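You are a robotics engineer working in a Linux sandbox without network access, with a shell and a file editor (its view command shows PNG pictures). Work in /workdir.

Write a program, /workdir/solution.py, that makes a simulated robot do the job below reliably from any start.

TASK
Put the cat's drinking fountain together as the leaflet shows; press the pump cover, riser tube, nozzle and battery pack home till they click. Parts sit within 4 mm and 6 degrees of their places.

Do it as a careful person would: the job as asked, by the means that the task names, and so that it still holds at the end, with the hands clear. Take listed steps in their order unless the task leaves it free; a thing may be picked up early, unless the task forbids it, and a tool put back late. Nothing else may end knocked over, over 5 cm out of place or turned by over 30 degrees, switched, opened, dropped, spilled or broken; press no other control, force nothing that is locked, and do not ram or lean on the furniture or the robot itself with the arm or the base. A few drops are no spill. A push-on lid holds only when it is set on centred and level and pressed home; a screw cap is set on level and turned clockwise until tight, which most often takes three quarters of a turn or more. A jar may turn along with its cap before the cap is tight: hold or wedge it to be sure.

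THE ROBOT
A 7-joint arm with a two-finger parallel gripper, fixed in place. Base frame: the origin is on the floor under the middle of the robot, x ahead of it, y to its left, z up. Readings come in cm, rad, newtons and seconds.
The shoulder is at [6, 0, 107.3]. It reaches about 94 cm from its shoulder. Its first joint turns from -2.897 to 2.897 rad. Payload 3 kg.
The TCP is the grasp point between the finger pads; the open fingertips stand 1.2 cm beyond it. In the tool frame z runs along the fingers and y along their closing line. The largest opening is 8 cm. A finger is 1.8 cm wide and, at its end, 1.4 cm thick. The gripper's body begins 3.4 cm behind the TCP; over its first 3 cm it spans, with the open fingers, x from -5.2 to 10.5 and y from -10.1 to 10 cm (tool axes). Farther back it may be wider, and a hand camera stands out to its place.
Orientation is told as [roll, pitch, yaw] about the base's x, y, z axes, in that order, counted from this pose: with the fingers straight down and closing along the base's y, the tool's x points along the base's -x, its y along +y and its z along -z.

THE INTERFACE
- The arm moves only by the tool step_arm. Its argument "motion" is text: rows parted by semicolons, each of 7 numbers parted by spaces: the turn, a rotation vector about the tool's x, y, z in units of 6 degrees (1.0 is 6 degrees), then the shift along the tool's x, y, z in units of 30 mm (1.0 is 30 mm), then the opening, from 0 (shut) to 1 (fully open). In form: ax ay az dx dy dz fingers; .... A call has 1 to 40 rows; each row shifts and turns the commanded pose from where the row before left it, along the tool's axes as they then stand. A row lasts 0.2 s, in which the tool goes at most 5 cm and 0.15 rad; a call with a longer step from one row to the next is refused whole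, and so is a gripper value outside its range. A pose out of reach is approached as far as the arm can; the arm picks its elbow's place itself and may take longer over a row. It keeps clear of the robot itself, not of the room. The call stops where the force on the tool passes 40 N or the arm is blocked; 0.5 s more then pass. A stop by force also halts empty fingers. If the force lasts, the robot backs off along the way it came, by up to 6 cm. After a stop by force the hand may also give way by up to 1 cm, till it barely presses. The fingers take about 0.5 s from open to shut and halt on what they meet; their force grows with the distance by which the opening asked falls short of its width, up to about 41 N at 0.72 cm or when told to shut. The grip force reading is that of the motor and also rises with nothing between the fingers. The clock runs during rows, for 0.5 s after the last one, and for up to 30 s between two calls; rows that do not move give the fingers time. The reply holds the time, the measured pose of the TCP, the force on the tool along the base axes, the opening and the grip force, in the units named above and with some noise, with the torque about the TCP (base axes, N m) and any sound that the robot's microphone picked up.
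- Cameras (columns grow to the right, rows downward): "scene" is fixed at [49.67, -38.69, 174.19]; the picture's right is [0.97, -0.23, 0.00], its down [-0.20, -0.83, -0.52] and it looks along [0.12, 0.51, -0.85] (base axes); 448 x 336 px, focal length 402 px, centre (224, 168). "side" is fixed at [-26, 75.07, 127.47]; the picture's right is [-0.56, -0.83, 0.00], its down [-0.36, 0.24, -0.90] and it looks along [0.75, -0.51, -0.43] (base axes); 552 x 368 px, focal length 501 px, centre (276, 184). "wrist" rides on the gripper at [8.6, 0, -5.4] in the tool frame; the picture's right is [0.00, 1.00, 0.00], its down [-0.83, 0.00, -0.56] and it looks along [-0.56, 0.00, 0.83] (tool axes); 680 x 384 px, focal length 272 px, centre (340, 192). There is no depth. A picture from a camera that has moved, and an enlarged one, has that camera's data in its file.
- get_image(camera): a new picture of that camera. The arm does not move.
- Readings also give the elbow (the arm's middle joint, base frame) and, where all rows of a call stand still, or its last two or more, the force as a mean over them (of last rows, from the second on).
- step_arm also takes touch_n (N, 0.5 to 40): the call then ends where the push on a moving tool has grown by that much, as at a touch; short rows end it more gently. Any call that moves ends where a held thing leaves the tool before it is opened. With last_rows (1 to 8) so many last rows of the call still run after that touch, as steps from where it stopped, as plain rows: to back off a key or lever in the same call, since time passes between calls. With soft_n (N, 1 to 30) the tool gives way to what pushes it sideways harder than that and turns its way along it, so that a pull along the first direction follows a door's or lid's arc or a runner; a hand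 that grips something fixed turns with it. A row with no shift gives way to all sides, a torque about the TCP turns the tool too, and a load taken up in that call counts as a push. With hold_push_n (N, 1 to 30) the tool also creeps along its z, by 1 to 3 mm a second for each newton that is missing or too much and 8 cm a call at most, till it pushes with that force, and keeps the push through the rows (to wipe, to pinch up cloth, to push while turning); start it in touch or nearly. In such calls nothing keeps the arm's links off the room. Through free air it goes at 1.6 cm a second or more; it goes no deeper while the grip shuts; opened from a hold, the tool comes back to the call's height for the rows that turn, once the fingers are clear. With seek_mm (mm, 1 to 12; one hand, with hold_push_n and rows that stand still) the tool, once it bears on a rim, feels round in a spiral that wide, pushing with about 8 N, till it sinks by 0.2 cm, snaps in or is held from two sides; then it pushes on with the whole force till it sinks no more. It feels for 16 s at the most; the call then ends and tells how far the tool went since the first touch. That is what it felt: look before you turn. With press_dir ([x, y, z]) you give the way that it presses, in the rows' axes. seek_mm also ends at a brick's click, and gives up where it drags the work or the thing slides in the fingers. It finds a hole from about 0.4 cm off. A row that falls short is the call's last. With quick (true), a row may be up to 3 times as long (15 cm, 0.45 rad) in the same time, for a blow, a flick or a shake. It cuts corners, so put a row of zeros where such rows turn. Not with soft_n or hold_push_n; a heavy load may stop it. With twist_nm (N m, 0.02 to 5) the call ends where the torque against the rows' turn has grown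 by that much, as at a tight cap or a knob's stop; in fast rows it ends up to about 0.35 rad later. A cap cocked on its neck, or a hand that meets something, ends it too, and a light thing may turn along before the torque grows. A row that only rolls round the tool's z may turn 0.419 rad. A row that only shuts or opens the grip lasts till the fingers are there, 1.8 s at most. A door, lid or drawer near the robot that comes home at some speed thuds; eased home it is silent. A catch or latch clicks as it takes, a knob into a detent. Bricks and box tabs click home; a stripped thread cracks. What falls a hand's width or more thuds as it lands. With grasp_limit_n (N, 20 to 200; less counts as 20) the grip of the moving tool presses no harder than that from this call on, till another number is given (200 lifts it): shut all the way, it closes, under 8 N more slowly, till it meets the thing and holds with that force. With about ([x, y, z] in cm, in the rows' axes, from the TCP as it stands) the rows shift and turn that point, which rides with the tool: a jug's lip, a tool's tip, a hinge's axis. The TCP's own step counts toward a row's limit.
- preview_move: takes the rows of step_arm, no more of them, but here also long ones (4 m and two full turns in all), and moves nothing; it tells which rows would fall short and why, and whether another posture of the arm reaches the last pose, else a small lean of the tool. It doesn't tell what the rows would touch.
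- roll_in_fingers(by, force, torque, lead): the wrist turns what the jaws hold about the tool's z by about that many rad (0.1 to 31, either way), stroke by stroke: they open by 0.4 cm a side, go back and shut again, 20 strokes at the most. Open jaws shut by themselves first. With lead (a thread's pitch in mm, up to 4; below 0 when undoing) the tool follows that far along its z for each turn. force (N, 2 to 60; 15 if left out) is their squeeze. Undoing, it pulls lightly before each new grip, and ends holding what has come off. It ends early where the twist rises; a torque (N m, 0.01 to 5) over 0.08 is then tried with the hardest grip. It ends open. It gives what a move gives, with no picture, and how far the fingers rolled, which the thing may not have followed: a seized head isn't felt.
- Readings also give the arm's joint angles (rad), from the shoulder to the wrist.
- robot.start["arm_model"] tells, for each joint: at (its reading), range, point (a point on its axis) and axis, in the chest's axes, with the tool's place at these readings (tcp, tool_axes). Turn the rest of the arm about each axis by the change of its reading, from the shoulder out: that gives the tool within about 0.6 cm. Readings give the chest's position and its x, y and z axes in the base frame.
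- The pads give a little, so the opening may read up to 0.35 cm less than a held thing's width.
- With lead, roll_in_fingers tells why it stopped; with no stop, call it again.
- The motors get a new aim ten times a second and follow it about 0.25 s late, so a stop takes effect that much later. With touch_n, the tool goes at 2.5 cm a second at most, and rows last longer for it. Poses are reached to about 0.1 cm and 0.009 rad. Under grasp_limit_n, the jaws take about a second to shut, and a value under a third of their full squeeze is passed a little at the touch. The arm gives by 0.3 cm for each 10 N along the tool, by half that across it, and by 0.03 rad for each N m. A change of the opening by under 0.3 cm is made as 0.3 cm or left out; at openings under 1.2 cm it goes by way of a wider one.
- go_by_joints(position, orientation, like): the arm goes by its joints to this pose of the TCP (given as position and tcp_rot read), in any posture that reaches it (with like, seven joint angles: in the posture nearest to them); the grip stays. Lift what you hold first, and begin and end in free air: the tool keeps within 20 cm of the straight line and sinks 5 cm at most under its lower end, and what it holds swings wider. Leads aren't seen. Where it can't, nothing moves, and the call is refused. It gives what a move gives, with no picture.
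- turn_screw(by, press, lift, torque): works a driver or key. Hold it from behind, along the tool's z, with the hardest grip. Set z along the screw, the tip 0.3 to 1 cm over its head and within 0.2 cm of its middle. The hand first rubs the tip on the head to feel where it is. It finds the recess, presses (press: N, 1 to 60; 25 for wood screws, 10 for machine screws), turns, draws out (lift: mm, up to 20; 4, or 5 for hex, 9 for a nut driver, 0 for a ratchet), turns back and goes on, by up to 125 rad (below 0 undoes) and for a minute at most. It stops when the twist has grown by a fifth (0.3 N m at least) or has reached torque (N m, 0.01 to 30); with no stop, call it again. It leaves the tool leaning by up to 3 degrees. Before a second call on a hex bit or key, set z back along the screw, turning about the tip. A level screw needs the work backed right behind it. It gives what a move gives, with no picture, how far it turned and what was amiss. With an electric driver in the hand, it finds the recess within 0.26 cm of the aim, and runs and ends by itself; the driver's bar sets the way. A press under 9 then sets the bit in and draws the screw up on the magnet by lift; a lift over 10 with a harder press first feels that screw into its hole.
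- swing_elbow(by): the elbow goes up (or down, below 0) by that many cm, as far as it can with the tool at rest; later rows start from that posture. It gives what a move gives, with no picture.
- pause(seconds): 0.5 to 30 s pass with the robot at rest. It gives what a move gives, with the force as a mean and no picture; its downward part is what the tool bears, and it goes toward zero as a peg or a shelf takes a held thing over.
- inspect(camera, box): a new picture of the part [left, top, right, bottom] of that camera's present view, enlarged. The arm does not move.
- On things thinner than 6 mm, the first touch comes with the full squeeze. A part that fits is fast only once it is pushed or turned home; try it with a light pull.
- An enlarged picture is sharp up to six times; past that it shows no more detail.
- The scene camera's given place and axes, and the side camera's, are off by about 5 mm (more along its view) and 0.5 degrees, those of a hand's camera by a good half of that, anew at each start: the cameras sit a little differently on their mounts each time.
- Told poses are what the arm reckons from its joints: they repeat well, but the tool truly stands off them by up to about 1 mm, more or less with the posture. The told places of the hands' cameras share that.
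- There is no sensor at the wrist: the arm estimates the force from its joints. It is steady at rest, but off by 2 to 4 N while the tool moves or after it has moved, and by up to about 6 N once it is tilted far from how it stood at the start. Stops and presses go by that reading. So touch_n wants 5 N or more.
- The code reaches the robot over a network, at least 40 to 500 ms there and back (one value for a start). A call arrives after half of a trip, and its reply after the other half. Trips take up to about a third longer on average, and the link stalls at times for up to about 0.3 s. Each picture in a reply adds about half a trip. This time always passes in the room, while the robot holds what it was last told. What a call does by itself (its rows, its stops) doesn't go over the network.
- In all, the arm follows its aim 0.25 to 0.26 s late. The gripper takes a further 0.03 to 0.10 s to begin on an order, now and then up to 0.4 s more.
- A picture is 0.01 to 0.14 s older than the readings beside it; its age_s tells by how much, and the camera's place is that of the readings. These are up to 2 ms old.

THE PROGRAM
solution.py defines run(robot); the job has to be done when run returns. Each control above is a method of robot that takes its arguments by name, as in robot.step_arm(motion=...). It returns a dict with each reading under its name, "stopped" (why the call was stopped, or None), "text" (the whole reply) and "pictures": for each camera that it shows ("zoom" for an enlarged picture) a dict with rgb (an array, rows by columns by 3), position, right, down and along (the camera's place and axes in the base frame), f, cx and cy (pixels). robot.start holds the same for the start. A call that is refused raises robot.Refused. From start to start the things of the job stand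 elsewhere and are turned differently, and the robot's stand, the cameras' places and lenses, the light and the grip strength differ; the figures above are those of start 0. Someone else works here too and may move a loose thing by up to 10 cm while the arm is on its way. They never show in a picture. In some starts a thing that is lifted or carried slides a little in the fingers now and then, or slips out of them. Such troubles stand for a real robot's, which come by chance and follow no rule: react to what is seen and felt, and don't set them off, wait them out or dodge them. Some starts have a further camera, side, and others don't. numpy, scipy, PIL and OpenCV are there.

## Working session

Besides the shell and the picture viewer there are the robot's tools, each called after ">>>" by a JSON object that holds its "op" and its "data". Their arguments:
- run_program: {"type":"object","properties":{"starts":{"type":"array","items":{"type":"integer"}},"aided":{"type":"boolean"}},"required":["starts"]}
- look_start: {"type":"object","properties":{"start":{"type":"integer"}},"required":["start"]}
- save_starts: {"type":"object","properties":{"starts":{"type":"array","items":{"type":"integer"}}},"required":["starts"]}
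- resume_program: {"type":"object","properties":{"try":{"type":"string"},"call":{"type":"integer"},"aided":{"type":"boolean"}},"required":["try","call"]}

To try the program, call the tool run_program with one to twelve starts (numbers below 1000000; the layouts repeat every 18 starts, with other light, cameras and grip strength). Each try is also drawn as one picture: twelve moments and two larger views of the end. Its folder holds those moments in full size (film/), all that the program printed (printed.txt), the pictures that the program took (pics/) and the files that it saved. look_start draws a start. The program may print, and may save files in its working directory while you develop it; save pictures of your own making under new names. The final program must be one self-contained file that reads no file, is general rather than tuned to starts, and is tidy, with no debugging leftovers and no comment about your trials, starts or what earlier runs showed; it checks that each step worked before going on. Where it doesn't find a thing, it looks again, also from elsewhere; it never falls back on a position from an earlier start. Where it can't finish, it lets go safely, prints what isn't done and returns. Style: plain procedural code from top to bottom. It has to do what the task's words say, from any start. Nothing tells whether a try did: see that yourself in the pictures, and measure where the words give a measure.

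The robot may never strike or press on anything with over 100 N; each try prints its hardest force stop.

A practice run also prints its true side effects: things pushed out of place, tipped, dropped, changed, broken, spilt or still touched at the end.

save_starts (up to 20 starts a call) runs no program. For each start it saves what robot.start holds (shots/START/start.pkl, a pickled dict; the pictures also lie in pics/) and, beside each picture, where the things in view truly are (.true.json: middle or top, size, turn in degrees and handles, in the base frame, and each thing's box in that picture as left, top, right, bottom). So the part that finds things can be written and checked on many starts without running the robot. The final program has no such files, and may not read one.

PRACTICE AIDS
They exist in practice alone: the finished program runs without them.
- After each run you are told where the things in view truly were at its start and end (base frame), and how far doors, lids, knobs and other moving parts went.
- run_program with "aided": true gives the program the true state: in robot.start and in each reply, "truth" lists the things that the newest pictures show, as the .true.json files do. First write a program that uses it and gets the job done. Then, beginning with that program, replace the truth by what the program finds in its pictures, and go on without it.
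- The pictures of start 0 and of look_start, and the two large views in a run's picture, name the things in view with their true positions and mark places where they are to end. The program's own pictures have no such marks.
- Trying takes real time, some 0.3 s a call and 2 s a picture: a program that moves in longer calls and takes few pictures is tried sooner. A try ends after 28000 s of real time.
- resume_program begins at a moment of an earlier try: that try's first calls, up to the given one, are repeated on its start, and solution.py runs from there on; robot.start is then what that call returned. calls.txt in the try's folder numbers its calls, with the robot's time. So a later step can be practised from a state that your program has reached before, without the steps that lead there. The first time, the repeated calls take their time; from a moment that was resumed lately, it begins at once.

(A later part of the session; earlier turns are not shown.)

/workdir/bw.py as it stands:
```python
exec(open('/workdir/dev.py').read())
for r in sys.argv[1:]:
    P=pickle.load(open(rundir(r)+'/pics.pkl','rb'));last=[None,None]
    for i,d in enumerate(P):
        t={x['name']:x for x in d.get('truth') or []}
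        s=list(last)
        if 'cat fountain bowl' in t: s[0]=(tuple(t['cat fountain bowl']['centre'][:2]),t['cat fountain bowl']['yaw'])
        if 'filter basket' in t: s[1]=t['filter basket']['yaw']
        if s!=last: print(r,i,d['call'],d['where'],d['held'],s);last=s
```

```bash
cd /workdir && cat src/a_head.py src/b_parts.py src/c_arm.py
```

```text
"""Put the cat's drinking fountain together.

Lengths are in cm, angles in rad, and a pose is a 4x4 matrix in the base frame. Each part is found
with the wrist camera, picked up, measured in the fingers, set over its measured seat, lowered or
pressed home, and looked at again before the next one is fetched.
"""
from itertools import product
from types import SimpleNamespace

import cv2
import numpy as np
from numpy.linalg import inv, norm
from scipy.ndimage import map_coordinates
from scipy.spatial import cKDTree
from scipy.spatial.transform import Rotation

job = SimpleNamespace()     # what is known about the robot and the table in this run
UP = np.array([0.0, 0.0, 1.0])


# ---------------------------------------------------------------- geometry

def pose(at=(0, 0, 0), turn=(0, 0, 0)):
    """The pose (or stack of poses) with this place and rotation vector."""
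    at = np.asarray(at, float)
    T = np.tile(np.eye(4), at.shape[:-1] + (1, 1))
    T[..., :3, :3] = Rotation.from_rotvec(np.array(turn, float)).as_matrix()
    T[..., :3, 3] = at
    return T


def apply(T, points):
    return points @ np.swapaxes(T[..., :3, :3], -1, -2) + T[..., None, :3, 3]


def shifted(T, by):
    return pose(by, 0 * np.asarray(by)) @ T


def turn_of(T):
    return Rotation.from_matrix(T[:3, :3]).as_rotvec()


def heading(v):
    return np.arctan2(v[1], v[0])


def level(angle):
    return np.stack([np.cos(angle), np.sin(angle), 0 * np.asarray(angle)], -1)


def tilt_of(T):
    return np.arccos(np.clip(T[2, 2], -1, 1))


def lathe(*outline, at=(0, 0, 0)):
    """A round solid from its (radius, height) outline, which runs outward, up and back in."""
    outline = np.array(outline, float)
    sides = np.roll(outline, -1, 0) - outline
    lengths = norm(sides, axis=1)
    sides /= lengths[:, None]
    gap = 0.06 + 0.03 * outline[:, 0].max()
    points, tangents, walls = [], [], []
    for corner, before, side, length in zip(outline, np.roll(sides, 1, 0), sides, lengths):
        if corner[0] > 0 and before[0] * side[1] - before[1] * side[0] > 0.6:
            angles = np.linspace(0, 2 * np.pi, int(2 * np.pi * corner[0] / gap), endpoint=False)
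            points.append(corner[0] * level(angles) + corner[1] * UP + at)
            tangents.append(level(angles + np.pi / 2))
        if side[1] > 0.3:
            walls += [[*(corner + s * side), *side] for s in np.arange(gap / 2, length, gap)]
    section = np.zeros(np.int32(outline.max(0)[::-1] * 50) + 6, np.uint8)
    cv2.fillPoly(section, [np.int32(np.round(outline * 50)) + [0, 2]], 1)
    radius = outline[:, 0].max()
    return SimpleNamespace(points=np.vstack(points), tangents=np.vstack(tangents), at=np.array(at), outline=outline,
                           walls=np.array(walls), rounding=0, section=cv2.erode(section, np.ones((5, 5))),
                           low=np.add(at, [-radius, -radius, outline[:, 1].min()]),
                           high=np.add(at, [radius, radius, outline[:, 1].max()]))


def wires(*ends):
    """Straight edges, each given by its two ends."""
    points, tangents = [], []
    for a, b in np.array(ends, float):
        count = int(np.clip(norm(b - a) / 0.15, 6, 40))
        points.append(np.linspace(a, b, count + 2)[1:-1])
        tangents.append(np.tile((b - a) / norm(b - a), (count, 1)))
    return SimpleNamespace(points=np.vstack(points), tangents=np.vstack(tangents), walls=(), rounding=0, low=None, outline=None)


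def rectangle(x, y, z, gap=0.0):
    """The ends of a level rectangle's sides, drawn back from its corners by gap."""
    return [side for s in (-1, 1) for side in (((s * x, gap - y, z), (s * x, y - gap, z)),
                                               ((gap - x, s * y, z), (x - gap, s * y, z)))]


def block(x, y, z, rounding):
    """A box with rounded edges that stands on its origin, with these half widths and this height."""
    posts = [((i * x, j * y, rounding), (i * x, j * y, z - rounding)) for i in (-1, 1) for j in (-1, 1)]
    piece = wires(*rectangle(x, y, 0, rounding), *rectangle(x, y, z, rounding), *posts)
    piece.outward = np.sign(piece.points - z / 2 * UP) * (abs(piece.tangents) < 0.5)
    piece.low, piece.high = np.array([-x, -y, 0]) + 0.7 * rounding, np.array([x, y, z]) - 0.7 * rounding
    piece.rounding, piece.section = rounding, None
    return piece


# ---------------------------------------------------------------- the parts, each standing on its origin

POCKETS = 4.5 * level(np.pi / 2 + np.arange(3) * 2 * np.pi / 3)
SHAPES = {
    'bowl': [lathe((0, 0), (8.5, 0), (8.5, 8.4), (8.15, 8.4), (8.0, 8.25), (8.0, 5.4), (7.2, 5.4), (7.2, 1), (0, 1)),
             lathe((1.8, 1), (2.1, 1), (2.1, 1.55), (1.95, 1.55), (1.8, 1.4))],
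    'holder': [block(1.7, 2.8, 3.6, 0.4), wires(*rectangle(1.17, 2.17, 3.6), *rectangle(1.05, 2.05, 3.48))],
    'pump': [lathe((0, 0), (1.7, 0), (1.7, 2.6), (0.68, 2.6), (0.56, 2.45), (0.56, 0.8), (0, 0.8))],
    'impeller': [lathe((0, 0), (0.48, 0), (0.48, 1.7), (0.9, 1.7), (0.9, 1.8), (0.22, 1.8), (0.22, 2.6), (0, 2.6)),
                 wires(*[apply(pose(turn=k * np.pi / 3 * UP), np.array([(0.22, y, 2.6), (0.9, y, 2.6)]))
                         for k in range(6) for y in (-0.055, 0.055)])],
    'cover': [lathe((0, 0), (2.0, 0), (2.0, 2.1), (0.48, 2.1), (0.48, 3.0), (0.36, 3.3), (0, 3.3))],
    'sleeve': [lathe((2.13, 0), (2.8, 0), (2.8, 3.4), (2.13, 3.4))],
    'riser': [lathe((0.5, 0), (1.2, 0), (1.2, 0.3), (0.71, 0.3), (0.71, 7.2), (0.62, 7.5), (0.5, 7.5))],
    'basket': [lathe((0.85, 0), (7.87, 0), (7.87, 1.5), (7.6, 1.5), (7.6, 0.3), (1.12, 0.3), (1.12, 3.4), (0.85, 3.4))]
    + [lathe((2.29, 0.3), (2.58, 0.3), (2.58, 0.9), (2.44, 0.9), (2.29, 0.77), at=pocket) for pocket in POCKETS],
    'filter': [lathe((0, 0), (2.08, 0), (2.2, 0.13), (2.2, 1.45), (2.06, 1.6), (0, 1.6))],
    'dish': [lathe((1.17, 0), (7.8, 0), (7.8, 0.7), (8.7, 0.7), (8.7, 0.9), (7.63, 0.9), (7.45, 0.2), (1.5, 0.2), (1.5, 2.2), (1.17, 2.2))],
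    'flower': [lathe((0.76, 0), (1.3, 0), (1.3, 1.0), (2.75, 1.0), (2.75, 1.5), (0.76, 1.5))],
    'nozzle': [lathe((0.18, 0), (1.1, 0), (1.1, 1.2), (0.95, 1.48), (0.6, 1.7), (0.18, 1.72))],
    'battery': [block(1, 2, 6.18, 0.3), wires(*rectangle(0.6, 1.4, 6.2))],
    'block': [block(2.2, 2.2, 1.6, 0.1)],
}
FINGER_EDGES = [wires(*[((x0, side * y0, z0), (x1, side * y1, z1)) for side in (-1, 1) for x0, y0, z0, x1, y1, z1 in (
    (0.88, 4.2, 0.955, 0.88, 4.9, 0.955), (0.88, 4.96, 0.85, 0.88, 4.96, -0.45),
    (0.7, 4.87, -0.55, -0.8, 4.87, -0.55), (-0.895, 4.2, -0.55, -0.895, 4.8, -0.55))])]

# How far a part that is not round may stand turned from how it is thought to.
TURNING = {'impeller': 0.55, 'basket': 0.1, 'battery': 0.15, 'holder': 0.05}

FALLEN = 0.75       # a part that tilts by more than this has to be stood up first

# How the two long parts lie on the table, with their tops toward +x.
LYING = {'riser': pose((-3.75, 0, 1.2), (0, 1.64, 0)), 'battery': pose((-3.1, 0, 1.0), (0, np.pi / 2, 0))}

# Colours against the table's, as ranges of log red/green, log blue/green, log brightness and contrast.
COLOURS = {
    'grey': ((-0.05, 0.05), (-0.05, 0.05), (-0.7, 0.15), (0, 0.05)),
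    'table': ((-0.055, 0.055), (-0.055, 0.055), (-0.5, 0.3), (0, 0.035)),
    'steel': ((-0.07, 0.09), (-0.08, 0.07), (-0.35, 0.13), (0, 9)),
    'pale': ((-0.06, 0.07), (-0.07, 0.06), (-0.12, 2), (0, 9)),
    'white': ((-0.06, 0.07), (-0.07, 0.06), (0.1, 2), (0, 9)),
    'spoked': ((-0.07, 0.08), (-0.08, 0.07), (-0.3, 2), (0.035, 9)),
    'black': ((-0.06, 0.06), (-0.03, 0.1), (-3, -0.3), (0, 9)),
    'speckled': ((0, 0.3), (-0.45, -0.02), (-3, -0.25), (0, 9)),
    'pale blue': ((-0.28, -0.08), (0.03, 0.2), (-0.8, 0.5), (0, 9)),
    'blue': ((-0.6, -0.2), (0.3, 0.8), (-1.5, 0.3), (0, 9)),
    'orange': ((0.38, 0.9), (-1.1, -0.3), (-1, 0.3), (0, 9)),
    'pink': ((0.22, 0.55), (0.03, 0.25), (-0.5, 0.6), (0, 9)),
    'yellow': ((0.06, 0.3), (-1.5, -0.5), (-0.8, 0.4), (0, 9)),
    'green': ((-1, -0.35), (-0.3, 0), (-1.5, 0.2), (0, 9)),
    'wood': ((0.12, 0.33), (-0.55, -0.2), (-0.5, 0.4), (0, 9)),
}


def ring(radius, z, count=10):
    return radius * level(np.arange(count) * 2 * np.pi / count) + z * UP


def patch(x, y, z):
    return np.array([(i * x, j * y, z) for i in (0, -1, -0.5, 0.5, 1) for j in (-1, 1)])


# Each loose thing on the table: its colour, points of its top that show it, and the radius that it covers.
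LOOKS = {
    'dish': ('steel', ring(4.5, 0.2), 8.7),
    'basket': ('pale', ring(6.2, 0.4), 7.85),
    'sleeve': ('blue', ring(2.46, 3.4), 2.8),
    'flower': ('pink', ring(1.8, 1.5), 2.75),
    'battery': ('green', patch(2.5, 1.4, 2.0), 3.7),
    'cover': ('orange', ring(1.3, 2.1), 2.0),
    'nozzle': ('yellow', ring(0.6, 1.6), 1.1),
    'filter': ('speckled', ring(1.3, 1.6), 2.2),
    'pump': ('black', ring(1.2, 2.6), 1.7),
    'block': ('wood', ring(1.5, 1.6), 3.1),
    'riser': ('white', patch(3.0, 0.25, 1.2), 3.9),
    'impeller': ('spoked', ring(0.55, 2.3), 0.9),
}

# The leaflet leans back from the middle of its lower edge: half its width, its run, height and depth.
LEAFLET = SimpleNamespace(half=21.0, run=13.5, height=26.5, depth=19.3)

# How a standing part is held: the height of the fingertips above its foot, and its width there.
# The second grip, lower down, serves to move a part that is hard to get at.
GRIPS = {
    'pump': ((2.12, 3.4), (0.9, 3.4)), 'impeller': ((2.05, 1.8), (1.3, 1.8)), 'cover': ((2.2, 0.96), (0.7, 4.0)),
    'sleeve': ((2.4, 5.6), (1.5, 5.6)), 'riser': ((4.1, 1.4),) * 2, 'basket': ((1.6, 2.2),) * 2,
    'filter': ((0.85, 4.4), (0.5, 4.4)), 'dish': ((0.8, 3.0),) * 2, 'flower': ((0.6, 5.5),) * 2,
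    'nozzle': ((0.3, 2.2),) * 2, 'battery': ((4.6, 4.0),) * 2,
}
FOAM_OPENING = 5.25     # the sleeve is held lightly, so that it stays nearly round

# How a part that has fallen over is held: how far from its foot, and its width there.
WAISTS = {'pump': (1.7, 3.4), 'impeller': (2.05, 1.8), 'cover': (1.3, 4.0), 'sleeve': (2.3, 5.6), 'riser': (5.95, 1.4),
          'filter': (0.9, 4.4), 'flower': (1.25, 5.5), 'nozzle': (0.8, 2.2), 'battery': (5.3, 4.0)}

# The leaflet's steps in their order: what a part goes onto, its seat's height above the table,
# and how far above the seat the two first meet.
STEPS = {
    'pump': ('bowl', 1.0, 0.55), 'impeller': ('pump', 1.8, 1.8), 'cover': ('pump', 2.8, 1.6),
    'sleeve': ('cover', 1.0, 3.9), 'riser': ('cover', 4.93, 1.2), 'basket': ('riser', 5.4, 7.0),
    'filter': ('basket', 5.7, 0.6), 'dish': ('basket', 7.72, 4.7), 'flower': ('riser', 9.93, 2.5),
    'nozzle': ('riser', 11.6, 0.85), 'battery': ('holder', 1.0, 2.6),
}
# The parts that click home, and from how far above their seats they have to be pressed.
CLICKS = {'cover': 0.6, 'riser': 0.6, 'nozzle': 0.9, 'battery': 1.4}
WIDE = ('basket', 'dish')
END_FOR_END = pose((0, 0, 6.2), (np.pi, 0, 0))      # the battery the other way round
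HOLDER = pose((10.4, 0, 0))


# ---------------------------------------------------------------- moving the arm

DOWN = pose(turn=(0, np.pi, 0))


def hand_at(at, yaw, lean=0.0):
    """The hand with its camera behind it as seen along yaw, and its fingers leaning forward by lean."""
    return pose(at, yaw * UP) @ pose(turn=(0, -lean, 0)) @ DOWN


def bearing(point):
    return heading(point - job.shoulder)


def on_table(radius, angle):
    return job.shoulder * (1, 1, 0) + radius * level(angle) + job.table * UP


def hand_values(T):
    """A hand pose as place, lean and roll of the wrist, with the roll counted within the last joint's range."""
    local = pose(turn=-bearing(T[:3, 3]) * UP) @ T @ DOWN
    axis = np.cross(UP, local[:3, 2])
    lean = axis * tilt_of(local) / max(norm(axis), 1e-9)
    roll = heading((pose(turn=-lean) @ local)[:3, 0])
    return np.r_[T[:3, 3], lean, (roll + 2.36) % (2 * np.pi) - 2.36]


def between(start, end, pace=4.0, turn=0.13):
    """Hand poses, one for each row, on the way from start to end: straight, but for a bend round the robot."""
    first, last = hand_values(start), hand_values(end)
    nearest = min(36, *(norm(v[:2] - job.shoulder[:2]) for v in (first, last)))

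    def poses(shares):
        v = first + shares[:, None] * (last - first)
        out = v[:, :2] - job.shoulder[:2]
        v[:, :2] += out * np.maximum(nearest / norm(out, axis=1, keepdims=True) - 1, 0)
        facing = pose(v[:, :3], heading(out.T)[:, None] * UP)
        return facing @ pose(0 * v[:, :3], v[:, 3:6]) @ pose(0 * v[:, :3], v[:, 6:] * UP) @ DOWN

    shares = np.linspace(0, 1, 61)
    steps = inv(poses(shares[:-1])) @ poses(shares[1:])
    turns = Rotation.from_matrix(steps[:, :3, :3]).magnitude()
    rows = np.r_[0, np.cumsum(np.maximum(norm(steps[:, :3, 3], axis=1) / pace, turns / turn) + 1e-6)]
    return list(poses(np.interp(np.linspace(0, rows[-1], int(rows[-1]) + 2)[1:], rows, shares)))


def motion(start, poses):
    rows = []
    for T in poses:
        step = job.offset @ inv(start) @ T @ inv(job.offset)
        rows.append(' '.join('%.4f' % v for v in (*turn_of(step) / np.radians(6), *step[:3, 3] / 3, job.opening / 8)))
        start = T
    return ';'.join(rows)


def note(reply):
    told = pose(reply['position'], Rotation.from_euler('xyz', reply['tcp_rot']).as_rotvec()) @ DOWN
    job.tool, job.force = told @ job.offset, reply['force']
    job.width, job.squeeze, job.joints = reply['width'], reply['finger_force'], reply['joint angles']
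    job.clicked |= any(word in str(reply.get('heard')) for word in ('snap', 'click'))
    return reply


def send(poses, **options):
    """Run the rows that lead through these poses. Returns why they were stopped, or None."""
    for first in range(0, len(poses), 40):
        stopped = note(job.robot.step_arm(motion=motion(job.aim, poses[first:first + 40]), **options))['stopped']
        job.aim = job.tool if stopped else poses[first:first + 40][-1]
        if stopped:
            return stopped
    return None


def gripping(width):
    """Whether the fingers bear on something of about this width. A low force is read again, since foam gives way."""
    for _ in range(3):
        if job.squeeze < 0.45:
            send([job.aim])
    return job.squeeze >= 0.45 and job.width > 0.5 * width


def check_hold():
    if job.held:
        job.held.last_seen = job.tool[:3, 3]
        if not gripping(job.held.width):
            job.held.pose, job.held = None, None
            raise RuntimeError('it slipped out of the fingers')


def move(goal, pace=4.0):
    """Take the hand straight to a pose through free air."""
    for _ in range(4):
        stopped = send(between(job.aim, goal, pace))
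        check_hold()
        if stopped and 'left the tool' not in stopped:
            raise RuntimeError('the arm was stopped: ' + stopped)
        miss = inv(job.aim) @ job.tool
        close = norm(miss[:3, 3]) < 0.16 and norm(turn_of(miss)) < 0.02
        job.aim = job.aim @ pose(0.25 * miss[:3, 3], 0.25 * turn_of(miss)) if close else job.tool
        if close and not stopped:
            return
    if norm(job.tool[:3, 3] - goal[:3, 3]) > 0.4:
        raise RuntimeError('the hand did not get there')


def rise(by, pace=4.0):
    move(shifted(job.aim, by * UP), pace)


def lower(goal, pace=0.3, touch=6):
    """Go toward a pose till something holds the hand up. Returns how far short of it the hand ended."""
    short = np.inf
    for _ in range(6):
        stopped = send(between(job.aim, goal, pace), touch_n=touch)
        check_hold()
        before, short = short, norm(job.tool[:3, 3] - goal[:3, 3])
        if not stopped or short < 0.15 or (before - short < 0.12 and 'left the tool' not in stopped):
            break
    return short


def set_fingers(opening, **options):
    job.opening = float(np.clip(opening, 0, 8))
    return send([job.aim], **options)


def grasp():
    """Shut the fingers gently, so that they do not jolt the part, and only then squeeze with their full force."""
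    set_fingers(0, grasp_limit_n=20)
    set_fingers(0, grasp_limit_n=200)


def push(force, **options):
    """Push straight down with a force, giving way to what pushes the hand sideways."""
    eased = shifted(job.aim, np.multiply(job.force, (0.012, 0.012, 0)))
    send([eased] * 10, hold_push_n=force, press_dir=[float(v) for v in -job.tool[2, :3]], **options)


def ease_off():
    """Take the push off the hand again."""
    for _ in range(5):
        if job.force[2] > 4:
            send([shifted(job.aim, 0.03 * (job.force[2] - 1) * UP)])
    job.aim = job.tool
```

```bash
cd /workdir && cat src/d_vision.py src/f_plan.py
```

```text
# ---------------------------------------------------------------- measuring in pictures

def project(pic, points):
    local = (points - pic.pose[:3, 3]) @ pic.pose[:3, :3]
    return pic.centre + pic.f * local[..., :2] / np.maximum(local[..., 2:], 0.1)


def in_frame(pic, pixels, border=2):
    return ((pixels > border) & (pixels < pic.size - 1 - border)).all(-1)


def lookup(image, pixels):
    columns = np.clip(pixels[..., 0] + 0.5, 0, image.shape[1] - 1).astype(int)
    rows = np.clip(pixels[..., 1] + 0.5, 0, image.shape[0] - 1).astype(int)
    return rows, columns


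def find_edges(pic):
    """Add the picture's edge points and, for 12 edge directions, the distance to the nearest one."""
    image = cv2.GaussianBlur(pic.rgb.astype(np.float32), (0, 0), 1.1)
    brightness = 8 * (cv2.GaussianBlur(image, (0, 0), 8) + 30)
    gx, gy = cv2.Sobel(image, -1, 1, 0) / brightness, cv2.Sobel(image, -1, 0, 1) / brightness
    strongest = (gx ** 2 + gy ** 2).argmax(2)[..., None]
    gx, gy = (np.take_along_axis(g, strongest, 2)[..., 0] for g in (gx, gy))
    size = np.hypot(gx, gy)
    floor = 2e4 * max(0.005, 2.5 * np.median(size))
    rows, columns = np.nonzero(cv2.Canny(np.int16(gx * 2e4), np.int16(gy * 2e4), floor, 1.7 * floor, L2gradient=True))
    normals = np.stack([gx[rows, columns], gy[rows, columns]], -1) / size[rows, columns, None]
    points = np.stack([columns, rows], -1).astype(float)
    before, peak, after = (map_coordinates(size, (points + s * normals).T[::-1], order=1) for s in (-1, 0, 1))
    points += normals * np.clip((after - before) / np.maximum(4 * peak - 2 * before - 2 * after, 1e-9), -0.7, 0.7)[:, None]
    angles = np.arctan2(normals[:, 0], -normals[:, 1])
    pic.edges = cKDTree(np.c_[points, 5 * np.cos(2 * angles), 5 * np.sin(2 * angles)])
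    pic.distance = np.zeros((12,) + size.shape, np.float16)
    for k in range(12):
        clear = np.ones(size.shape, np.uint8)
        alike = np.cos(2 * (angles - k * np.pi / 12)) > 0.8
        clear[rows[alike], columns[alike]] = 0
        pic.distance[k] = np.minimum(cv2.distanceTransform(clear, cv2.DIST_L2, 5), 200)


def fingers(width):
    """Boxes round the two fingers, as pairs of corners in the tool's frame."""
    steps = ((-0.03, 1.5, -0.7, 1.2), (0.25, 2.1, -1.6, -0.7), (0.6, 2.8, -3.6, -1.6))
    return np.sort([((-1, side * (width / 2 + near), low), (1, side * (width / 2 + far), high))
                    for side in (-1, 1) for near, far, low, high in steps], axis=1)


def hidden(points, eye, things):
    """Which of these points the things, given as (shape, pose), hide from the eye."""
    covered = np.zeros(len(points), bool)
    for shape, T in things:
        start = apply(inv(T), points)
        ray = apply(inv(T), eye[None]) - start + 1e-9
        for piece in (piece for piece in shape if piece.low is not None):
            ends = (piece.low - start) / ray, (piece.high - start) / ray
            enter, leave = np.maximum(np.minimum(*ends).max(1), 0), np.minimum(np.maximum(*ends).min(1), 1)
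            met = np.flatnonzero(enter < leave)
            if piece.section is None:
                covered[met] = True
                continue
            steps = np.linspace(enter[met], leave[met], 60, axis=1)[..., None]
            along = start[met, None] + steps * ray[met, None] - piece.at
            cells = np.stack([np.hypot(along[..., 0], along[..., 1]) * 50, along[..., 2] * 50 + 2], -1)
            covered[met] |= piece.section[lookup(piece.section, cells)].any(1)
    return covered


def outline(eye, shape, T, others=()):
    """The edge and silhouette points of a shape that show from the eye, with their tangents."""
    points, tangents = [], []
    for piece in shape:
        local = apply(inv(T), eye[None])[0]
        if piece.rounding:
            core = piece.points - piece.rounding * piece.outward
            out = np.cross(piece.tangents, local - core)
            out /= norm(out, axis=1, keepdims=True)
            facing = (out * piece.outward).sum(1, keepdims=True)
            points.append((core + piece.rounding * np.sign(facing) * out)[abs(facing[:, 0]) > 1])
            tangents.append(piece.tangents[abs(facing[:, 0]) > 1])
            continue
        points.append(piece.points)
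        tangents.append(piece.tangents)
        if len(piece.walls):
            local -= piece.at
            r, z, outward, upward = piece.walls.T
            cosine = (r + outward * (local[2] - z) / upward) / max(np.hypot(*local[:2]), 1e-6)
            for side in (-1, 1):
                out = level(heading(local) + side * np.arccos(np.clip(cosine, -1, 1)))
                points.append((r[:, None] * out + z[:, None] * UP + piece.at)[abs(cosine) < 0.95])
                tangents.append((outward[:, None] * out + upward[:, None] * UP)[abs(cosine) < 0.95])
    points, tangents = np.vstack(points), np.vstack(tangents)
    seen = ~hidden(apply(T, points), eye, [(shape, T), *others])
    return points[seen], tangents[seen]


def visible(pic, points, others):
    return in_frame(pic, project(pic, points)) & ~hidden(points, pic.pose[:3, 3], [pic.fingers, *others])


def shown(pic, shape, T, others=()):
    """The part of a shape's outline that lies in the picture, clear of the fingers."""
    points, tangents = outline(pic.pose[:3, 3], shape, T, others)
    seen = visible(pic, apply(T, points), ())
    return points[seen], tangents[seen]


def draw(pic, points, tangents, poses):
    """Where these edge points fall in the picture for each pose, and the direction of the edge there."""
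    pixels = project(pic, apply(poses, points))
    step = project(pic, apply(poses, points + 0.01 * tangents)) - pixels
    return pixels, np.arctan2(step[..., 1], step[..., 0])


def match(pic, points, tangents, poses, blur):
    """For each pose, the share of the edge points that lie within about blur pixels of a like edge."""
    shares = []
    for some in np.array_split(poses, 1 + len(poses) // 2000):
        pixels, angles = draw(pic, points, tangents, some)
        distance = pic.distance[(np.round(angles * 12 / np.pi).astype(int) % 12, *lookup(pic.rgb, pixels))]
        shares.append((in_frame(pic, pixels) / (1 + (np.float32(distance) / blur) ** 2)).mean(-1))
    return np.concatenate(shares)


def search(score, reach, count=1500):
    """The values within about +-reach that score best: tried all over, then ever closer round the best."""
    random = np.random.default_rng(0)
    trials = random.uniform(-1, 1, (count, len(reach))) * reach
    trials[0] = 0
    for size in (0.25, 0.1, 0.04, 0.02):
        best = trials[np.argsort(-score(trials, size))[:30]]
        trials = np.vstack([best, np.repeat(best, 30, 0) + random.normal(size=(900, len(reach))) * reach * size * 0.6])
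    return best[0]


def outlines(pics, shape, T, others, most=None):
    """The shape's outline in each picture that shows enough of it, as (picture, points, tangents)."""
    views = []
    for pic in pics:
        points, tangents = shown(pic, shape, T, others)
        if len(points) >= 12 and pic.edges.n:
            few = np.random.default_rng(0).permutation(len(points))[:most]
            views.append((pic, points[few], tangents[few]))
    return views


def fit(pics, shape, T, reach, others=(), frame=None, spread=None):
    """Move a shape from the pose T till its outline lies on the edges in these pictures.

    reach bounds the shift and turn along the frame's axes; spread is how far they are likely to go.
    Returns the pose and the share of the outline that was found, or 0 if too little of it shows.
    """
    frame = pose(T[:3, 3]) if frame is None else frame
    reach = np.array(reach, float)
    spread = np.maximum(reach if spread is None else spread, 1e-5)
    rest = inv(frame) @ T

    def poses(q):
        return frame @ pose(q[..., :3], q[..., 3:]) @ rest

    views = outlines(pics, shape, T, others, 160)
    if not views:
        return T, 0.0
    pixels = project(views[0][0], apply(poses(np.vstack([np.zeros(6), np.diag(reach)])), views[0][1]))
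    sweep = 0.6 * norm(norm(pixels - pixels[0], axis=-1).mean(1))
    q = search(lambda q, size: sum(match(*view, poses(q), max(1.2, 0.4 * size * sweep)) for view in views), reach)
    views = outlines(pics, shape, poses(q), others)
    if not views:
        return T, 0.0
    for scale in (2.5, 2.0, 1.5, 1.2, 1.0, 1.0, 1.0):
        stiffness, pull, found = np.diag(spread ** -2.0), -q / spread ** 2, []
        for pic, points, tangents in views:
            pixels, angles = draw(pic, points, tangents, poses(q + np.vstack([np.zeros(6), 1e-4 * np.eye(6)])))
            normals = np.stack([-np.sin(angles[0]), np.cos(angles[0])], -1)
            gap, index = pic.edges.query(np.c_[pixels[0], 5 * np.cos(2 * angles[0]), 5 * np.sin(2 * angles[0])])
            errors = ((pic.edges.data[index, :2] - pixels[0]) * normals).sum(1)
            found.append((gap < 2 + 1.5 * scale) / (1 + (errors / scale) ** 2))
            weights = found[-1] ** 2 * 30 / len(points)
            slopes = ((pixels[1:] - pixels[0]) * normals).sum(2) / 1e-4
            stiffness, pull = stiffness + slopes * weights @ slopes.T, pull + slopes @ (weights * errors)
        q = q + np.linalg.solve(stiffness, pull)
    return poses(q), np.concatenate(found).mean()


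# ---------------------------------------------------------------- keeping clear of things

CELL, SPAN = 0.25, 120.0
# Boxes round the gripper's body, the box behind it, the camera, its bracket and the wrist.
HAND_BOXES = (((-2, -10.2, -10), (2, 10.2, -3.4)), ((-5.2, -1.4, -8.4), (-2, 1.4, -4.45)),
              ((7.9, -1.4, -8.5), (10.9, 1.4, -6.4)), ((8.5, -1.4, -6.4), (9.9, 1.4, -5.3)),
              ((2, -0.5, -10), (8, 0.5, -7.5)), ((-4.5, -4.5, -16), (4.5, 4.5, -11)), ((-6, -6, -27), (6, 6, -17)))


def box_points(boxes, gap):
    points = []
    for low, high in boxes:
        grid = np.stack(np.meshgrid(*[np.linspace(a, b, int((b - a) / gap) + 2) for a, b in zip(low, high)]), -1)
        points.append(grid[((grid == low) | (grid == high)).any(-1)])
    return np.vstack(points)


HAND = np.vstack([box_points(HAND_BOXES[:-2], 1.1), box_points(HAND_BOXES[-2:], 2.5)])


def cells(points):
    return (points[..., :2] - job.shoulder[:2] + SPAN) / CELL


def relief(*without):
    """Maps of the height of all that stands on the table, widened by a tight and by an ample margin."""
    top = np.zeros((int(2 * SPAN / CELL),) * 2, np.float32)

    def fill(points, height, hole=None):
        area = cv2.fillConvexPoly(np.zeros(top.shape, np.uint8), cv2.convexHull(np.int32(cells(points) + 0.5)), 1)
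        if hole is not None:
            cv2.fillConvexPoly(area, np.int32(cells(hole) + 0.5), 0)
        np.maximum(top, height, out=top, where=area > 0)

    for thing in job.things:
        if thing.pose is None or any(thing is other for other in without):
            continue
        for piece in SHAPES[thing.kind]:
            if piece.outline is None or tilt_of(thing.pose) > 0.3:
                points = apply(thing.pose, piece.points)
                fill(points, points[:, 2].max())
                continue
            for (outer, z0), (inner, z1) in zip(piece.outline, np.roll(piece.outline, -1, 0)):
                if inner < outer:
                    rims = [apply(thing.pose, ring(r, max(z0, z1), 48) + piece.at) for r in (outer, inner - 0.1)]
                    fill(rims[0], rims[0][:, 2].max(), rims[1] if inner > 2 else None)
    if job.leaflet is not None:
        for share_up in np.linspace(0, 1, 25)[:-1]:
            low, high = (-LEAFLET.half, share_up * LEAFLET.run, 0), (LEAFLET.half, LEAFLET.depth, 0)
            fill(apply(job.leaflet, corners(low, high)), job.table + (share_up + 0.04) * LEAFLET.height)
    return [cv2.dilate(top, cv2.getStructuringElement(cv2.MORPH_ELLIPSE, (size, size))) for size in (5, 13)]


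def headroom(heights, poses, points):
    """How far each point, carried to each pose, stands above the height map."""
    placed = apply(poses, points)
    return placed[..., 2] - heights[lookup(heights, cells(placed))]


def strain(poses):
    """A cost for hand poses near the end of the arm's reach or the wrist's roll; infinite beyond them."""
    along = poses[:, :3, 2]
    out = poses[:, :3, 3] - 21.0 * along - job.shoulder
    across = out - (out * along).sum(1, keepdims=True) * along
    wrist = out - 8.8 * across / norm(across, axis=1, keepdims=True)
    stretch, folded = norm(wrist, axis=1), norm(np.maximum(wrist, (-np.inf, -np.inf, 0)), axis=1)
    roll = np.array([hand_values(T)[6] for T in poses])
    cost = 0.3 * np.maximum(stretch - 67, 0) + 0.15 * np.maximum(28 - folded, 0) + 0.1 * abs(roll)
    cost += 3 * np.maximum(abs(roll - 0.785) - 2.6, 0)
    return np.where((stretch < 71.3) & (folded > 17.8) & (abs(roll - 0.785) < 2.95), cost, np.inf)


def risk(maps, poses, opening=None):
    """A cost for hand poses that come near something; infinite where they would touch it."""
    points = HAND if opening is None else np.vstack([HAND, box_points(fingers(opening), 0.6)])
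    cost = strain(poses)
    live = np.flatnonzero(np.isfinite(cost))
    heights = apply(poses[live], HAND)[..., 2].min(1) - job.table
    touching = (headroom(maps[0], poses[live], points).min(1) < 0.1) | (heights < 0.5)
    touching |= apply(poses[live], points)[..., 2].min(1) < job.table - 0.1
    near = (headroom(maps[1], poses[live], points) < 0.8).sum(1)
    cost[live] += np.where(touching, np.inf, 0.25 * np.sqrt(near) + np.maximum(1.5 - heights, 0))
    return cost


def way_to(goal):
    """The corners of a way to a pose: up, across above everything, and down."""
    load = apply(job.hold, SHAPES[job.held.kind][0].points[::4]) if job.held else np.zeros((0, 3))
    points = np.vstack([HAND, box_points(fingers(job.opening), 1.0), load])
    heights = np.maximum(relief(job.held)[1], job.table)
    across = np.array([job.aim, *between(job.aim, goal, 1.5, 0.1)])
    z = (across[:, 2, 3] - headroom(heights, across, points).min(1)).max() + 2.0
    z = max(z, min(job.aim[2, 3], goal[2, 3]))
    return [shifted(T, max(z - T[2, 3], 0) * UP) for T in (job.aim, goal)] + [goal]


def reachable(*poses):
    """Whether the arm can follow the way to the first of these poses, and on through the others."""
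    way = [job.aim, *way_to(poses[0]), *poses[1:]]
    rows = [T for a, b in zip(way, way[1:]) for T in between(a, b, 15, 0.3)]
    return 'fall short' not in job.robot.preview_move(motion=motion(job.aim, rows))['text']


def travel(goal, feeling=False):
    """Take the hand to a pose, clear of everything. With feeling it comes down slowly, ready to stop at a touch."""
    for corner in way_to(goal)[:2 if feeling else 3]:
        if abs(corner - job.aim).max() > 0.05:
            move(corner)
    if feeling and lower(goal, 0.5, 8) > 0.6:
        raise RuntimeError('something is in the way')


def unwind():
    """Bring the arm back into its usual posture: the elbow up, and the upper arm leaning a little toward the hand."""
    toward = float(np.clip(bearing(job.tool[:3, 3]), job.toward - 0.6, job.toward + 0.6))
    try:
        travel(hand_at(on_table(52, toward) + 36 * UP, toward))
    except RuntimeError as trouble:
        if 'did not get there' not in str(trouble) or job.tool[2, 3] < job.table + 10:
            raise
    for radius, height in ((60, 27), (52, 36), (60, 27)):
        place = on_table(radius, toward) + height * UP
        try:
            note(job.robot.go_by_joints(position=place.tolist(), orientation=[0, 0, toward], like=[toward, 0, 0, 2, 0, 1, 0]))
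        except job.robot.Refused:
            continue
        job.aim = job.tool
        check_hold()
        if radius == 60:
            return


def cheapest(poses, costs, lift=0.0):
    """The index of the cheapest hand pose that the arm reaches from above, if need be after unwinding; or None."""
    wound = abs(job.joints[0] - bearing(job.tool[:3, 3])) > 1.3 or abs(job.joints[4]) > 1.6
    choices = [index for index in np.argsort(costs, kind='stable')[:12] if np.isfinite(costs[index])]
    for afresh in (True,) if wound else (False, True):
        if afresh and choices:
            unwind()
        for index in choices:
            if reachable(shifted(poses[index], lift * UP), poses[index]):
                return index
    return None
```

```bash
cd /workdir && cat dbg.py; cat lg.py; cat lq.sh; cat rep.py; ls
```

```text
# ---- development logging
import pickle as _pk, time as _tm, traceback as _tb
_N={'cat fountain bowl':'bowl','fountain pump':'pump','impeller':'impeller','pump cover':'cover','foam sleeve':'sleeve','riser tube':'riser','filter basket':'basket','carbon filter':'filter','steel drinking dish':'dish','flower spout':'flower','nozzle':'nozzle','battery pack':'battery','small drying block':'block','fountain leaflet':'leaflet'}
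_L=[];_P=[];_S=dict(truth=None,calls=0,stack=[])
def _log(*a): _L.append('%4d %6.1f '%(_S['calls'],_S.get('t',0))+' '*len(_S['stack'])+' '.join(np.array2string(x,precision=2,suppress_small=True,max_line_width=200) if isinstance(x,np.ndarray) else str(x) for x in a))
class _Rob:
    def __init__(s,r): s.r=r;s.start=r.start;s.Refused=r.Refused
    def __getattr__(s,n):
        def f(**k):
            _S['calls']+=1
            try: r=getattr(s.r,n)(**k)
            except s.r.Refused as e: _log('REFUSED',n,str(e)[:200]);raise
            if r.get('truth') and n in('get_image','inspect'):
                _S['truth']=r['truth']
            if n=='step_arm':
                _S['t']=r['time']
                _log('step',k['motion'].count(';')+1,{a:b for a,b in k.items() if a not in('motion','press_dir')} or '',r['position'],r['tcp_rot'],'F',r['force'],'w',r['width'],r['finger_force'],r.get('heard') or '',(r['stopped'] or '')[:150],r['text'].replace('\n','|')[:260] if 'seek_mm' in k else '','Q',' '.join('%.1f'%v for v in r['joint angles']))
            if n in('go_by_joints','swing_elbow'): _log(n,r['position'],r['tcp_rot'],r['stopped'],'Q',r['joint angles'])
            if n=='preview_move' and 'fall short' in r['text']: _log('preview',r['text'][:260])
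            return r
        return f
def _wrap(name):
    g=globals()[name]
    def f(*a,**k):
        _log('>'+name,*[x.kind for x in a if hasattr(x,'kind')]);_S['stack'].append(name)
        try: r=g(*a,**k)
        except RuntimeError as e: _log('!',e);raise
        except Exception as e: _log('!BUG',_tb.format_exc()[-600:].replace('\n','|'));print('BUG',repr(e));raise
        finally: _S['stack'].pop()
        if name=='choose_grip': _log('grip',a[1],None if r is None else (hand_values(a[0].pose@r[0]).round(2).tolist(),r[1:]))
        if name=='calibrate': _log('cal',job.table,job.mount_error[:3,3],turn_of(job.mount_error)*1000,'offset',job.offset[:3,3],'bowl',named('bowl').pose[:3,3],np.degrees(turn_of(named('bowl').pose)[2]).round(1))
        if name=='survey': _log('stock',[(t.kind,None if t.pose is None else middle_of(t).round(1).tolist()[:2]) for t in job.things])
        if name in('measure','examine','hunt','bring_home'): _log('=',r)
        if name=='leaflet_in': _log('leaflet',r[0][:3,3],np.degrees(heading(r[0][:3,1])).round(),r[1])
        if name=='colour_peaks': _log('peaks',np.array(r))
        return r
    globals()[name]=f
for _n in WRAP: _wrap(_n)
_picture=picture
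def picture(*a):
    p=_picture(*a);p.id=len(_P);p.truth=_S['truth']
    _P.append(dict(jpg=cv2.imencode('.png',p.rgb)[1],pose=p.pose,f=p.f,centre=p.centre,tool=p.tool,width=p.width,truth=p.truth,where='/'.join(_S['stack']),fits=[],table=job.table,middle=getattr(job,'middle',None),leaflet=job.leaflet,
        things=[(t.kind,t.pose,t.fitted) for t in job.things],held=job.held and job.held.kind,hold=job.hold,call=_S['calls']));return p
_fit=fit
def fit(pic,shape,T,reach,others=(),frame=None,spread=None):
    R,q=_fit(pic,shape,T,reach,others,frame,spread)
    if 'pose_in' in _S['stack']: return R,q
    return _report(pic[-1],shape,T,R,q,reach,others,frame,spread)
_pose_in=pose_in
def pose_in(pics,thing,point,reach):
    R,q=_pose_in(pics,thing,point,reach);_P[pics[0].id]['examine']=(thing.kind,[p.id for p in pics],point,reach)
    for p in pics: _report(p,SHAPES[thing.kind],pose(point-centre_of(thing.kind)),R,q,reach,(),None,None,p is not pics[-1])
    return R,q
def _report(pic,shape,T,R,q,reach,others,frame,spread,quiet=False):
    kind=([k for k,v in SHAPES.items() if v[0] is shape[0]]+['fingers'])[0]
    err=''
    if pic.truth and kind in _N.values():
        h={'bowl':8.4,'block':1.6,'battery':6.2}.get(kind) or shape[0].outline[:,1].max()
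        c=apply(R,np.array([[0,0,h/2]]))[0];t=[x for x in pic.truth if _N.get(x['name'])==kind]
        if t:
            t=min(t,key=lambda x:norm(x['centre']-c));tc=np.array(t['centre'])-(1.8*level(np.radians(t['yaw'])) if kind=='bowl' else 0)
            err='ERR %s tilt %.1f/%s'%(np.round(c-tc,2).tolist(),np.degrees(tilt_of(R)),t['tilt'])
    F=pic.tool if 'measure_hold' in _S['stack'] or kind=='fingers' else np.eye(4)
    if not quiet: _log('fit#%d'%pic.id,kind,'q%.2f'%q,'d',F[:3,:3].T@(R-T)[:3,3],np.degrees(F[:3,:3].T@turn_of(R@inv(T))).round(1),err)
    _P[pic.id]['fits'].append(dict(kind=kind,n=len(shape),T0=T,T=R,q=q,reach=reach,frame=frame,spread=spread,others=[(([k for k,v in SHAPES.items() if v is s]+[None])[0],t) for s,t in others]))
    return R,q
_run=run
def run(robot):
    t=_tm.process_time()
    try: _run(_Rob(robot))
    except Exception: print(_tb.format_exc()[-1500:]);_log(_tb.format_exc())
    print('calls',_S['calls'],'pics',len(_P),'cpu %.0f'%(_tm.process_time()-t),'t',_S.get('t'))
    open('log.txt','w').write('\n'.join(_L)+'\n');_pk.dump(_P,open('pics.pkl','wb'))
import sys,re,glob
a=sys.argv[1].split('.');D=sorted(glob.glob('/workdir/runs/%03d_start%s'%(int(a[0]),a[1] if a[1:] else '*')))[0]
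lo,hi=int(sys.argv[2]),int(sys.argv[3]);pat=sys.argv[4] if sys.argv[4:] else '.'
for l in open(D+'/log.txt'):
    w=l.split()
    if w and w[0].isdigit() and lo<=int(w[0])<=hi and re.search(pat,l) and not re.match(r'>(measure|line_up|locate|overview|choose|let_go)|=',w[2]):
        l=' '.join([w[0]]+w[2:]).replace('stopped in row','STOP').replace('the force on the tool changed by as much as was asked','touch').replace("{'touch_n': ","T{").replace("{'hold_push_n': ","P{").replace(', ',' ').replace('-0. ','0 ').replace('0. ','0 ')
        l=re.sub(r'; the commanded.*','',l)
        print(l[:170])
#!/bin/bash
# compact log
python3 /workdir/lg.py $1 $2 $3 | grep -vE "preview|>pose_in|>overview" | sed -e 's/ Q .*//' | awk '!/step [0-9]+ \[.* w (7\.9|8\.0)/' | cut -c1-${4:-150}
# rep.py run... : short account of a run
exec(open('/workdir/dev.py').read())
import re,os
SEAT=dict(pump=76.3,impeller=77.1,sleeve=76.7,cover=78.4,riser=82.7,basket=81.1,filter=80.5,dish=82.8,flower=84.7,nozzle=86.5)
def rep(r,verbose=True):
    D=rundir(r)
    if not os.path.exists(D+'/log.txt'): print('==',os.path.basename(D),'NO LOG',open(D+'/printed.txt').read()[-300:]);return
    L=open(D+'/log.txt').read().splitlines();print('==',os.path.basename(D),open(D+'/printed.txt').read().strip().splitlines()[-2:])
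    cur='';out=[];n={};last=''
    for l in L:
        w=l.split()
        if len(w)>2 and w[2]=='>locate': cur=w[3];out.append([w[0],cur,[]])
        elif not out: 
            if len(w)>2 and w[2] in('!','REFUSED'): print(l[:150])
        elif len(w)>2:
            if 'seek_mm' in l: out[-1][2].append('seek')
            if w[2][0]=='!' and l.split('!')[1]!=last: last=l.split('!')[1];out[-1][2].append('%s!%s'%(w[0],last[:60]))
            if w[2] in('>line_up','>put_down','>survey','REFUSED','>work_down','>hunt','>examine'): out[-1][2].append(w[2].strip('>'));last=''
            if 'thud' in l: out[-1][2].append('THUD@'+w[0])
    for c,k,e in out:
        if e not in(['line_up'],['line_up','work_down']) and not(e==['put_down'] and k in('riser','battery')): print('  ',c,k,re.sub(r'(L ){4,}','L*many ',' '.join(e).replace('line_up','L')+' '))
if __name__=='__main__':
    for r in sys.argv[1:]:
        for k in ([r] if '.' in r else sorted(['%s.%s'%(r,d.split('start')[-1]) for d in glob.glob('/workdir/runs/%03d_*'%int(r))],key=lambda x:int(x.split('.')[1]))): rep(k)
build.py
bw.py
cal1.py
dbg.py
dev.py
e1.py
e2.py
e3.py
e9.py
ed.py
exp1.py
exp2.py
exp3.py
exp4.py
exp5.py
gl.py
hand.py
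heat.py
heat2.py
hough.py
ins.py
lg.py
lib0.py
lib1.py
lint.py
lq.sh
meas.py
mont.py
pics
pk.py
pv.py
rep.py
runs
shapeopt.py
shots
solution.py
src
src_019
src_046
src_057
src_072
start0
t1.py
t2.py
t3.py
t4.py
t5.py
t6.py
t7.py
t8.py
t9.py
t_b.py
t_c.py
t_pd.py
t_sq.py
tmp
truth.py
v.png
x_bat.py
x_bp.py
x_fl.py
x_gl.py
x_grid.py
x_holder.py
x_j.py
x_sl.py
x_upto.py
yw.py
yw2.py
```

```bash
cd /workdir && python3 bw.py 72.21 | tail -30; python3 rep.py 72.21; ./lq.sh 72.21 365 400 190
```

```text
72.21 0 3 find_bowl/overview None [((31.6, 54.0), 2.0), -178.0]
72.21 52 271 advance/insert/line_up/measure_hold basket [((31.6, 54.0), 2.0), 122.0]
72.21 76 391 advance/check_seated None [((31.3, 54.5), 5.0), 124.0]
72.21 247 1273 check_bowl/overview None [((12.2, 58.3), -96.0), 24.0]
== 072_start21 ['Not fitted: battery.', 'calls 1549 pics 336 cpu 219 t 2803.1']
   174 riser examine L 
   361 dish L seek 
   475 battery examine put_down 
   504 battery examine put_down 
   534 battery L seek L seek L seek L seek L seek L seek L seek L seek 642! it would not go in put_down 
   658 battery examine L seek L seek L seek L 716! its seat is not where it was put_down 
   732 battery examine L seek L seek L seek L seek L seek L seek L seek L seek 837! it would not go in put_down 
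   854 battery examine L seek L 884! its seat is not where it was put_down 
   901 battery examine L 925! its seat is not where it was put_down 
   942 battery examine L seek L seek L seek L seek L seek L seek L seek L 1043! its seat is not where it was put_down 
   1060 battery examine L seek L seek L seek L seek L seek L seek L seek L seek 1170! it would not go in put_down 
   1186 battery examine L seek 1228! it does not seem to sit home 
   1233 battery examine 1257! something is in the way put_down 1263! something is in the way THUD@1266 
   1283 battery examine hunt hunt survey hunt hunt hunt hunt hunt hunt hunt 
   1426 battery hunt hunt survey hunt hunt hunt hunt hunt hunt hunt 
366 fit#72 dish q0.83 d [-0.18 -0.17 0 ] [0 0 0.] ERR [-0.23 0.03 0.02] tilt 0.0/0
366 >advance dish
367 grip True ([62.28 61.84 76.23 -0.02 -0.45 0.0 -0.05] (4.5 3.0))
369 fit#73 basket q0.47 d [ 0.05 0 0 ] [0 0 -0.3] ERR [-0.16 0.11 0.02] tilt 0.0/0
369 >pick dish
370 step 9 [62.26 61.89 90.07] [0.0 -0.447 0.789] F [-0.2 -0.7 -0.7] w 4.49 0.0
371 step 3 [62.28 61.89 81.28] [0.0 -0.45 0.789] F [0.4 -0.5 -0.7] w 4.49 0.1
372 fit#74 dish q0.70 d [ 0.04 0 0 ] [0 0 0.] ERR [-0.19 0.03 0.02] tilt 0.0/0
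373 step 1 [62.39 61.86 79.27] [-0.002 -0.45 0.789] F [-0.3 -0.1 -0.4] w 4.49 0.0
374 step 6 T{7} [62.33 61.91 76.26] [0.0 -0.449 0.78] F [-0.2 -1.6 0.9] w 4.49 0.1
375 step 1 {'grasp_limit_n': 20} [62.34 61.89 76.25] [0.0 -0.449 0.78] F [0.1 -1.3 0.4] w 2.93 19.9
376 step 1 {'grasp_limit_n': 200} [62.34 61.89 76.25] [0.0 -0.449 0.78] F [-0.1 -0.5 1.0] w 2.9 38.0
377 step 3 [62.31 61.88 78.72] [0.0 -0.449 0.78] F [0.9 0.6 -1.8] w 2.9 38.2
377 >insert dish
379 step 3 [62.3 61.89 90.65] [0.0 -0.449 0.78] F [-0.1 -1.0 -1.9] w 2.9 38.3
380 step 9 [29.37 54.06 90.66] [-0.005 -0.448 0.808] F [-0.6 -0.4 -2.5] w 2.9 38.3
381 step 2 T{8} [29.48 54.1 90.15] [-0.004 -0.448 0.808] F [0.5 0.0 -1.5] w 2.9 38.4
382 fit#75 dish q0.65 d [0.04 0 0.06] [-0.1 0 0 ] ERR [-0.1 0.04 0.0] tilt 0.1/0
383 step 1 [29.44 54.1 89.5] [-0.005 -0.449 0.81] F [-1.6 0.2 -2.5] w 2.9 38.3
383 >bring_home dish
384 step 28 T{6} [29.6 54.24 85.03] [-0.004 -0.449 0.808] F [-0.5 -1.2 0.5] w 2.9 38.2 STOP 25: touch
385 step 5 T{6} [29.56 54.21 85.03] [-0.005 -0.449 0.808] F [0.8 -0.4 -0.3] w 2.9 38.5 STOP 4: touch
386 step 10 P{10 'seek_mm': 3} [29.46 54.11 83.93] [-0.002 -0.455 0.817] F [-1.2 -1.2 1.1] w 2.88 37.4 STOP 10: it sank and bears again or is held from two sides
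387 step 1 [29.46 54.11 83.93] [0.003 -0.459 0.815] F [0.3 -0.8 0.7] w 3.88 0.1 STOP 1: the force on the tool passed its limit at 40 N (the readings are from after the st
388 step 3 [29.46 54.09 86.4] [0.003 -0.459 0.817] F [0.6 -0.5 -1.0] w 4.19 0.1
389 step 2 [29.42 54.11 90.47] [0.002 -0.459 0.817] F [0.6 -1.3 -1.0] w 4.19 0.0
389 >check_seated dish
391 fit#76 dish q0.63 d [-0.05 0.16 -0.03] [ 0 0.2 0 ] ERR [-0.21 0.06 0.02] tilt 0.2/0
391 fit#76 dish q0.57 d [0 0.01 0 ] [0 0 0.] ERR [-0.21 0.07 0.04] tilt 0.0/0
391 >confirm flower
397 fit#78 flower q0.61 d [-0.02 0.11 0 ] [ 0 0 -0.] ERR [-0.07 0.11 -0.03] tilt 0.0/0
397 >advance flower
398 grip True ([64.93 38.61 75.82 -0.0 -0.0 0.0 -0.06] (7.0 5.5))
398 >pick flower
399 step 4 [64.87 38.63 80.94] [-0.001 0.002 0.52] F [-0.9 -0.6 -0.4] w 6.99 0.0
400 fit#79 flower q0.61 d [-0.02 -0.03 0 ] [ 0 0 -0.] ERR [-0.09 0.08 -0.03] tilt 0.0/0
```

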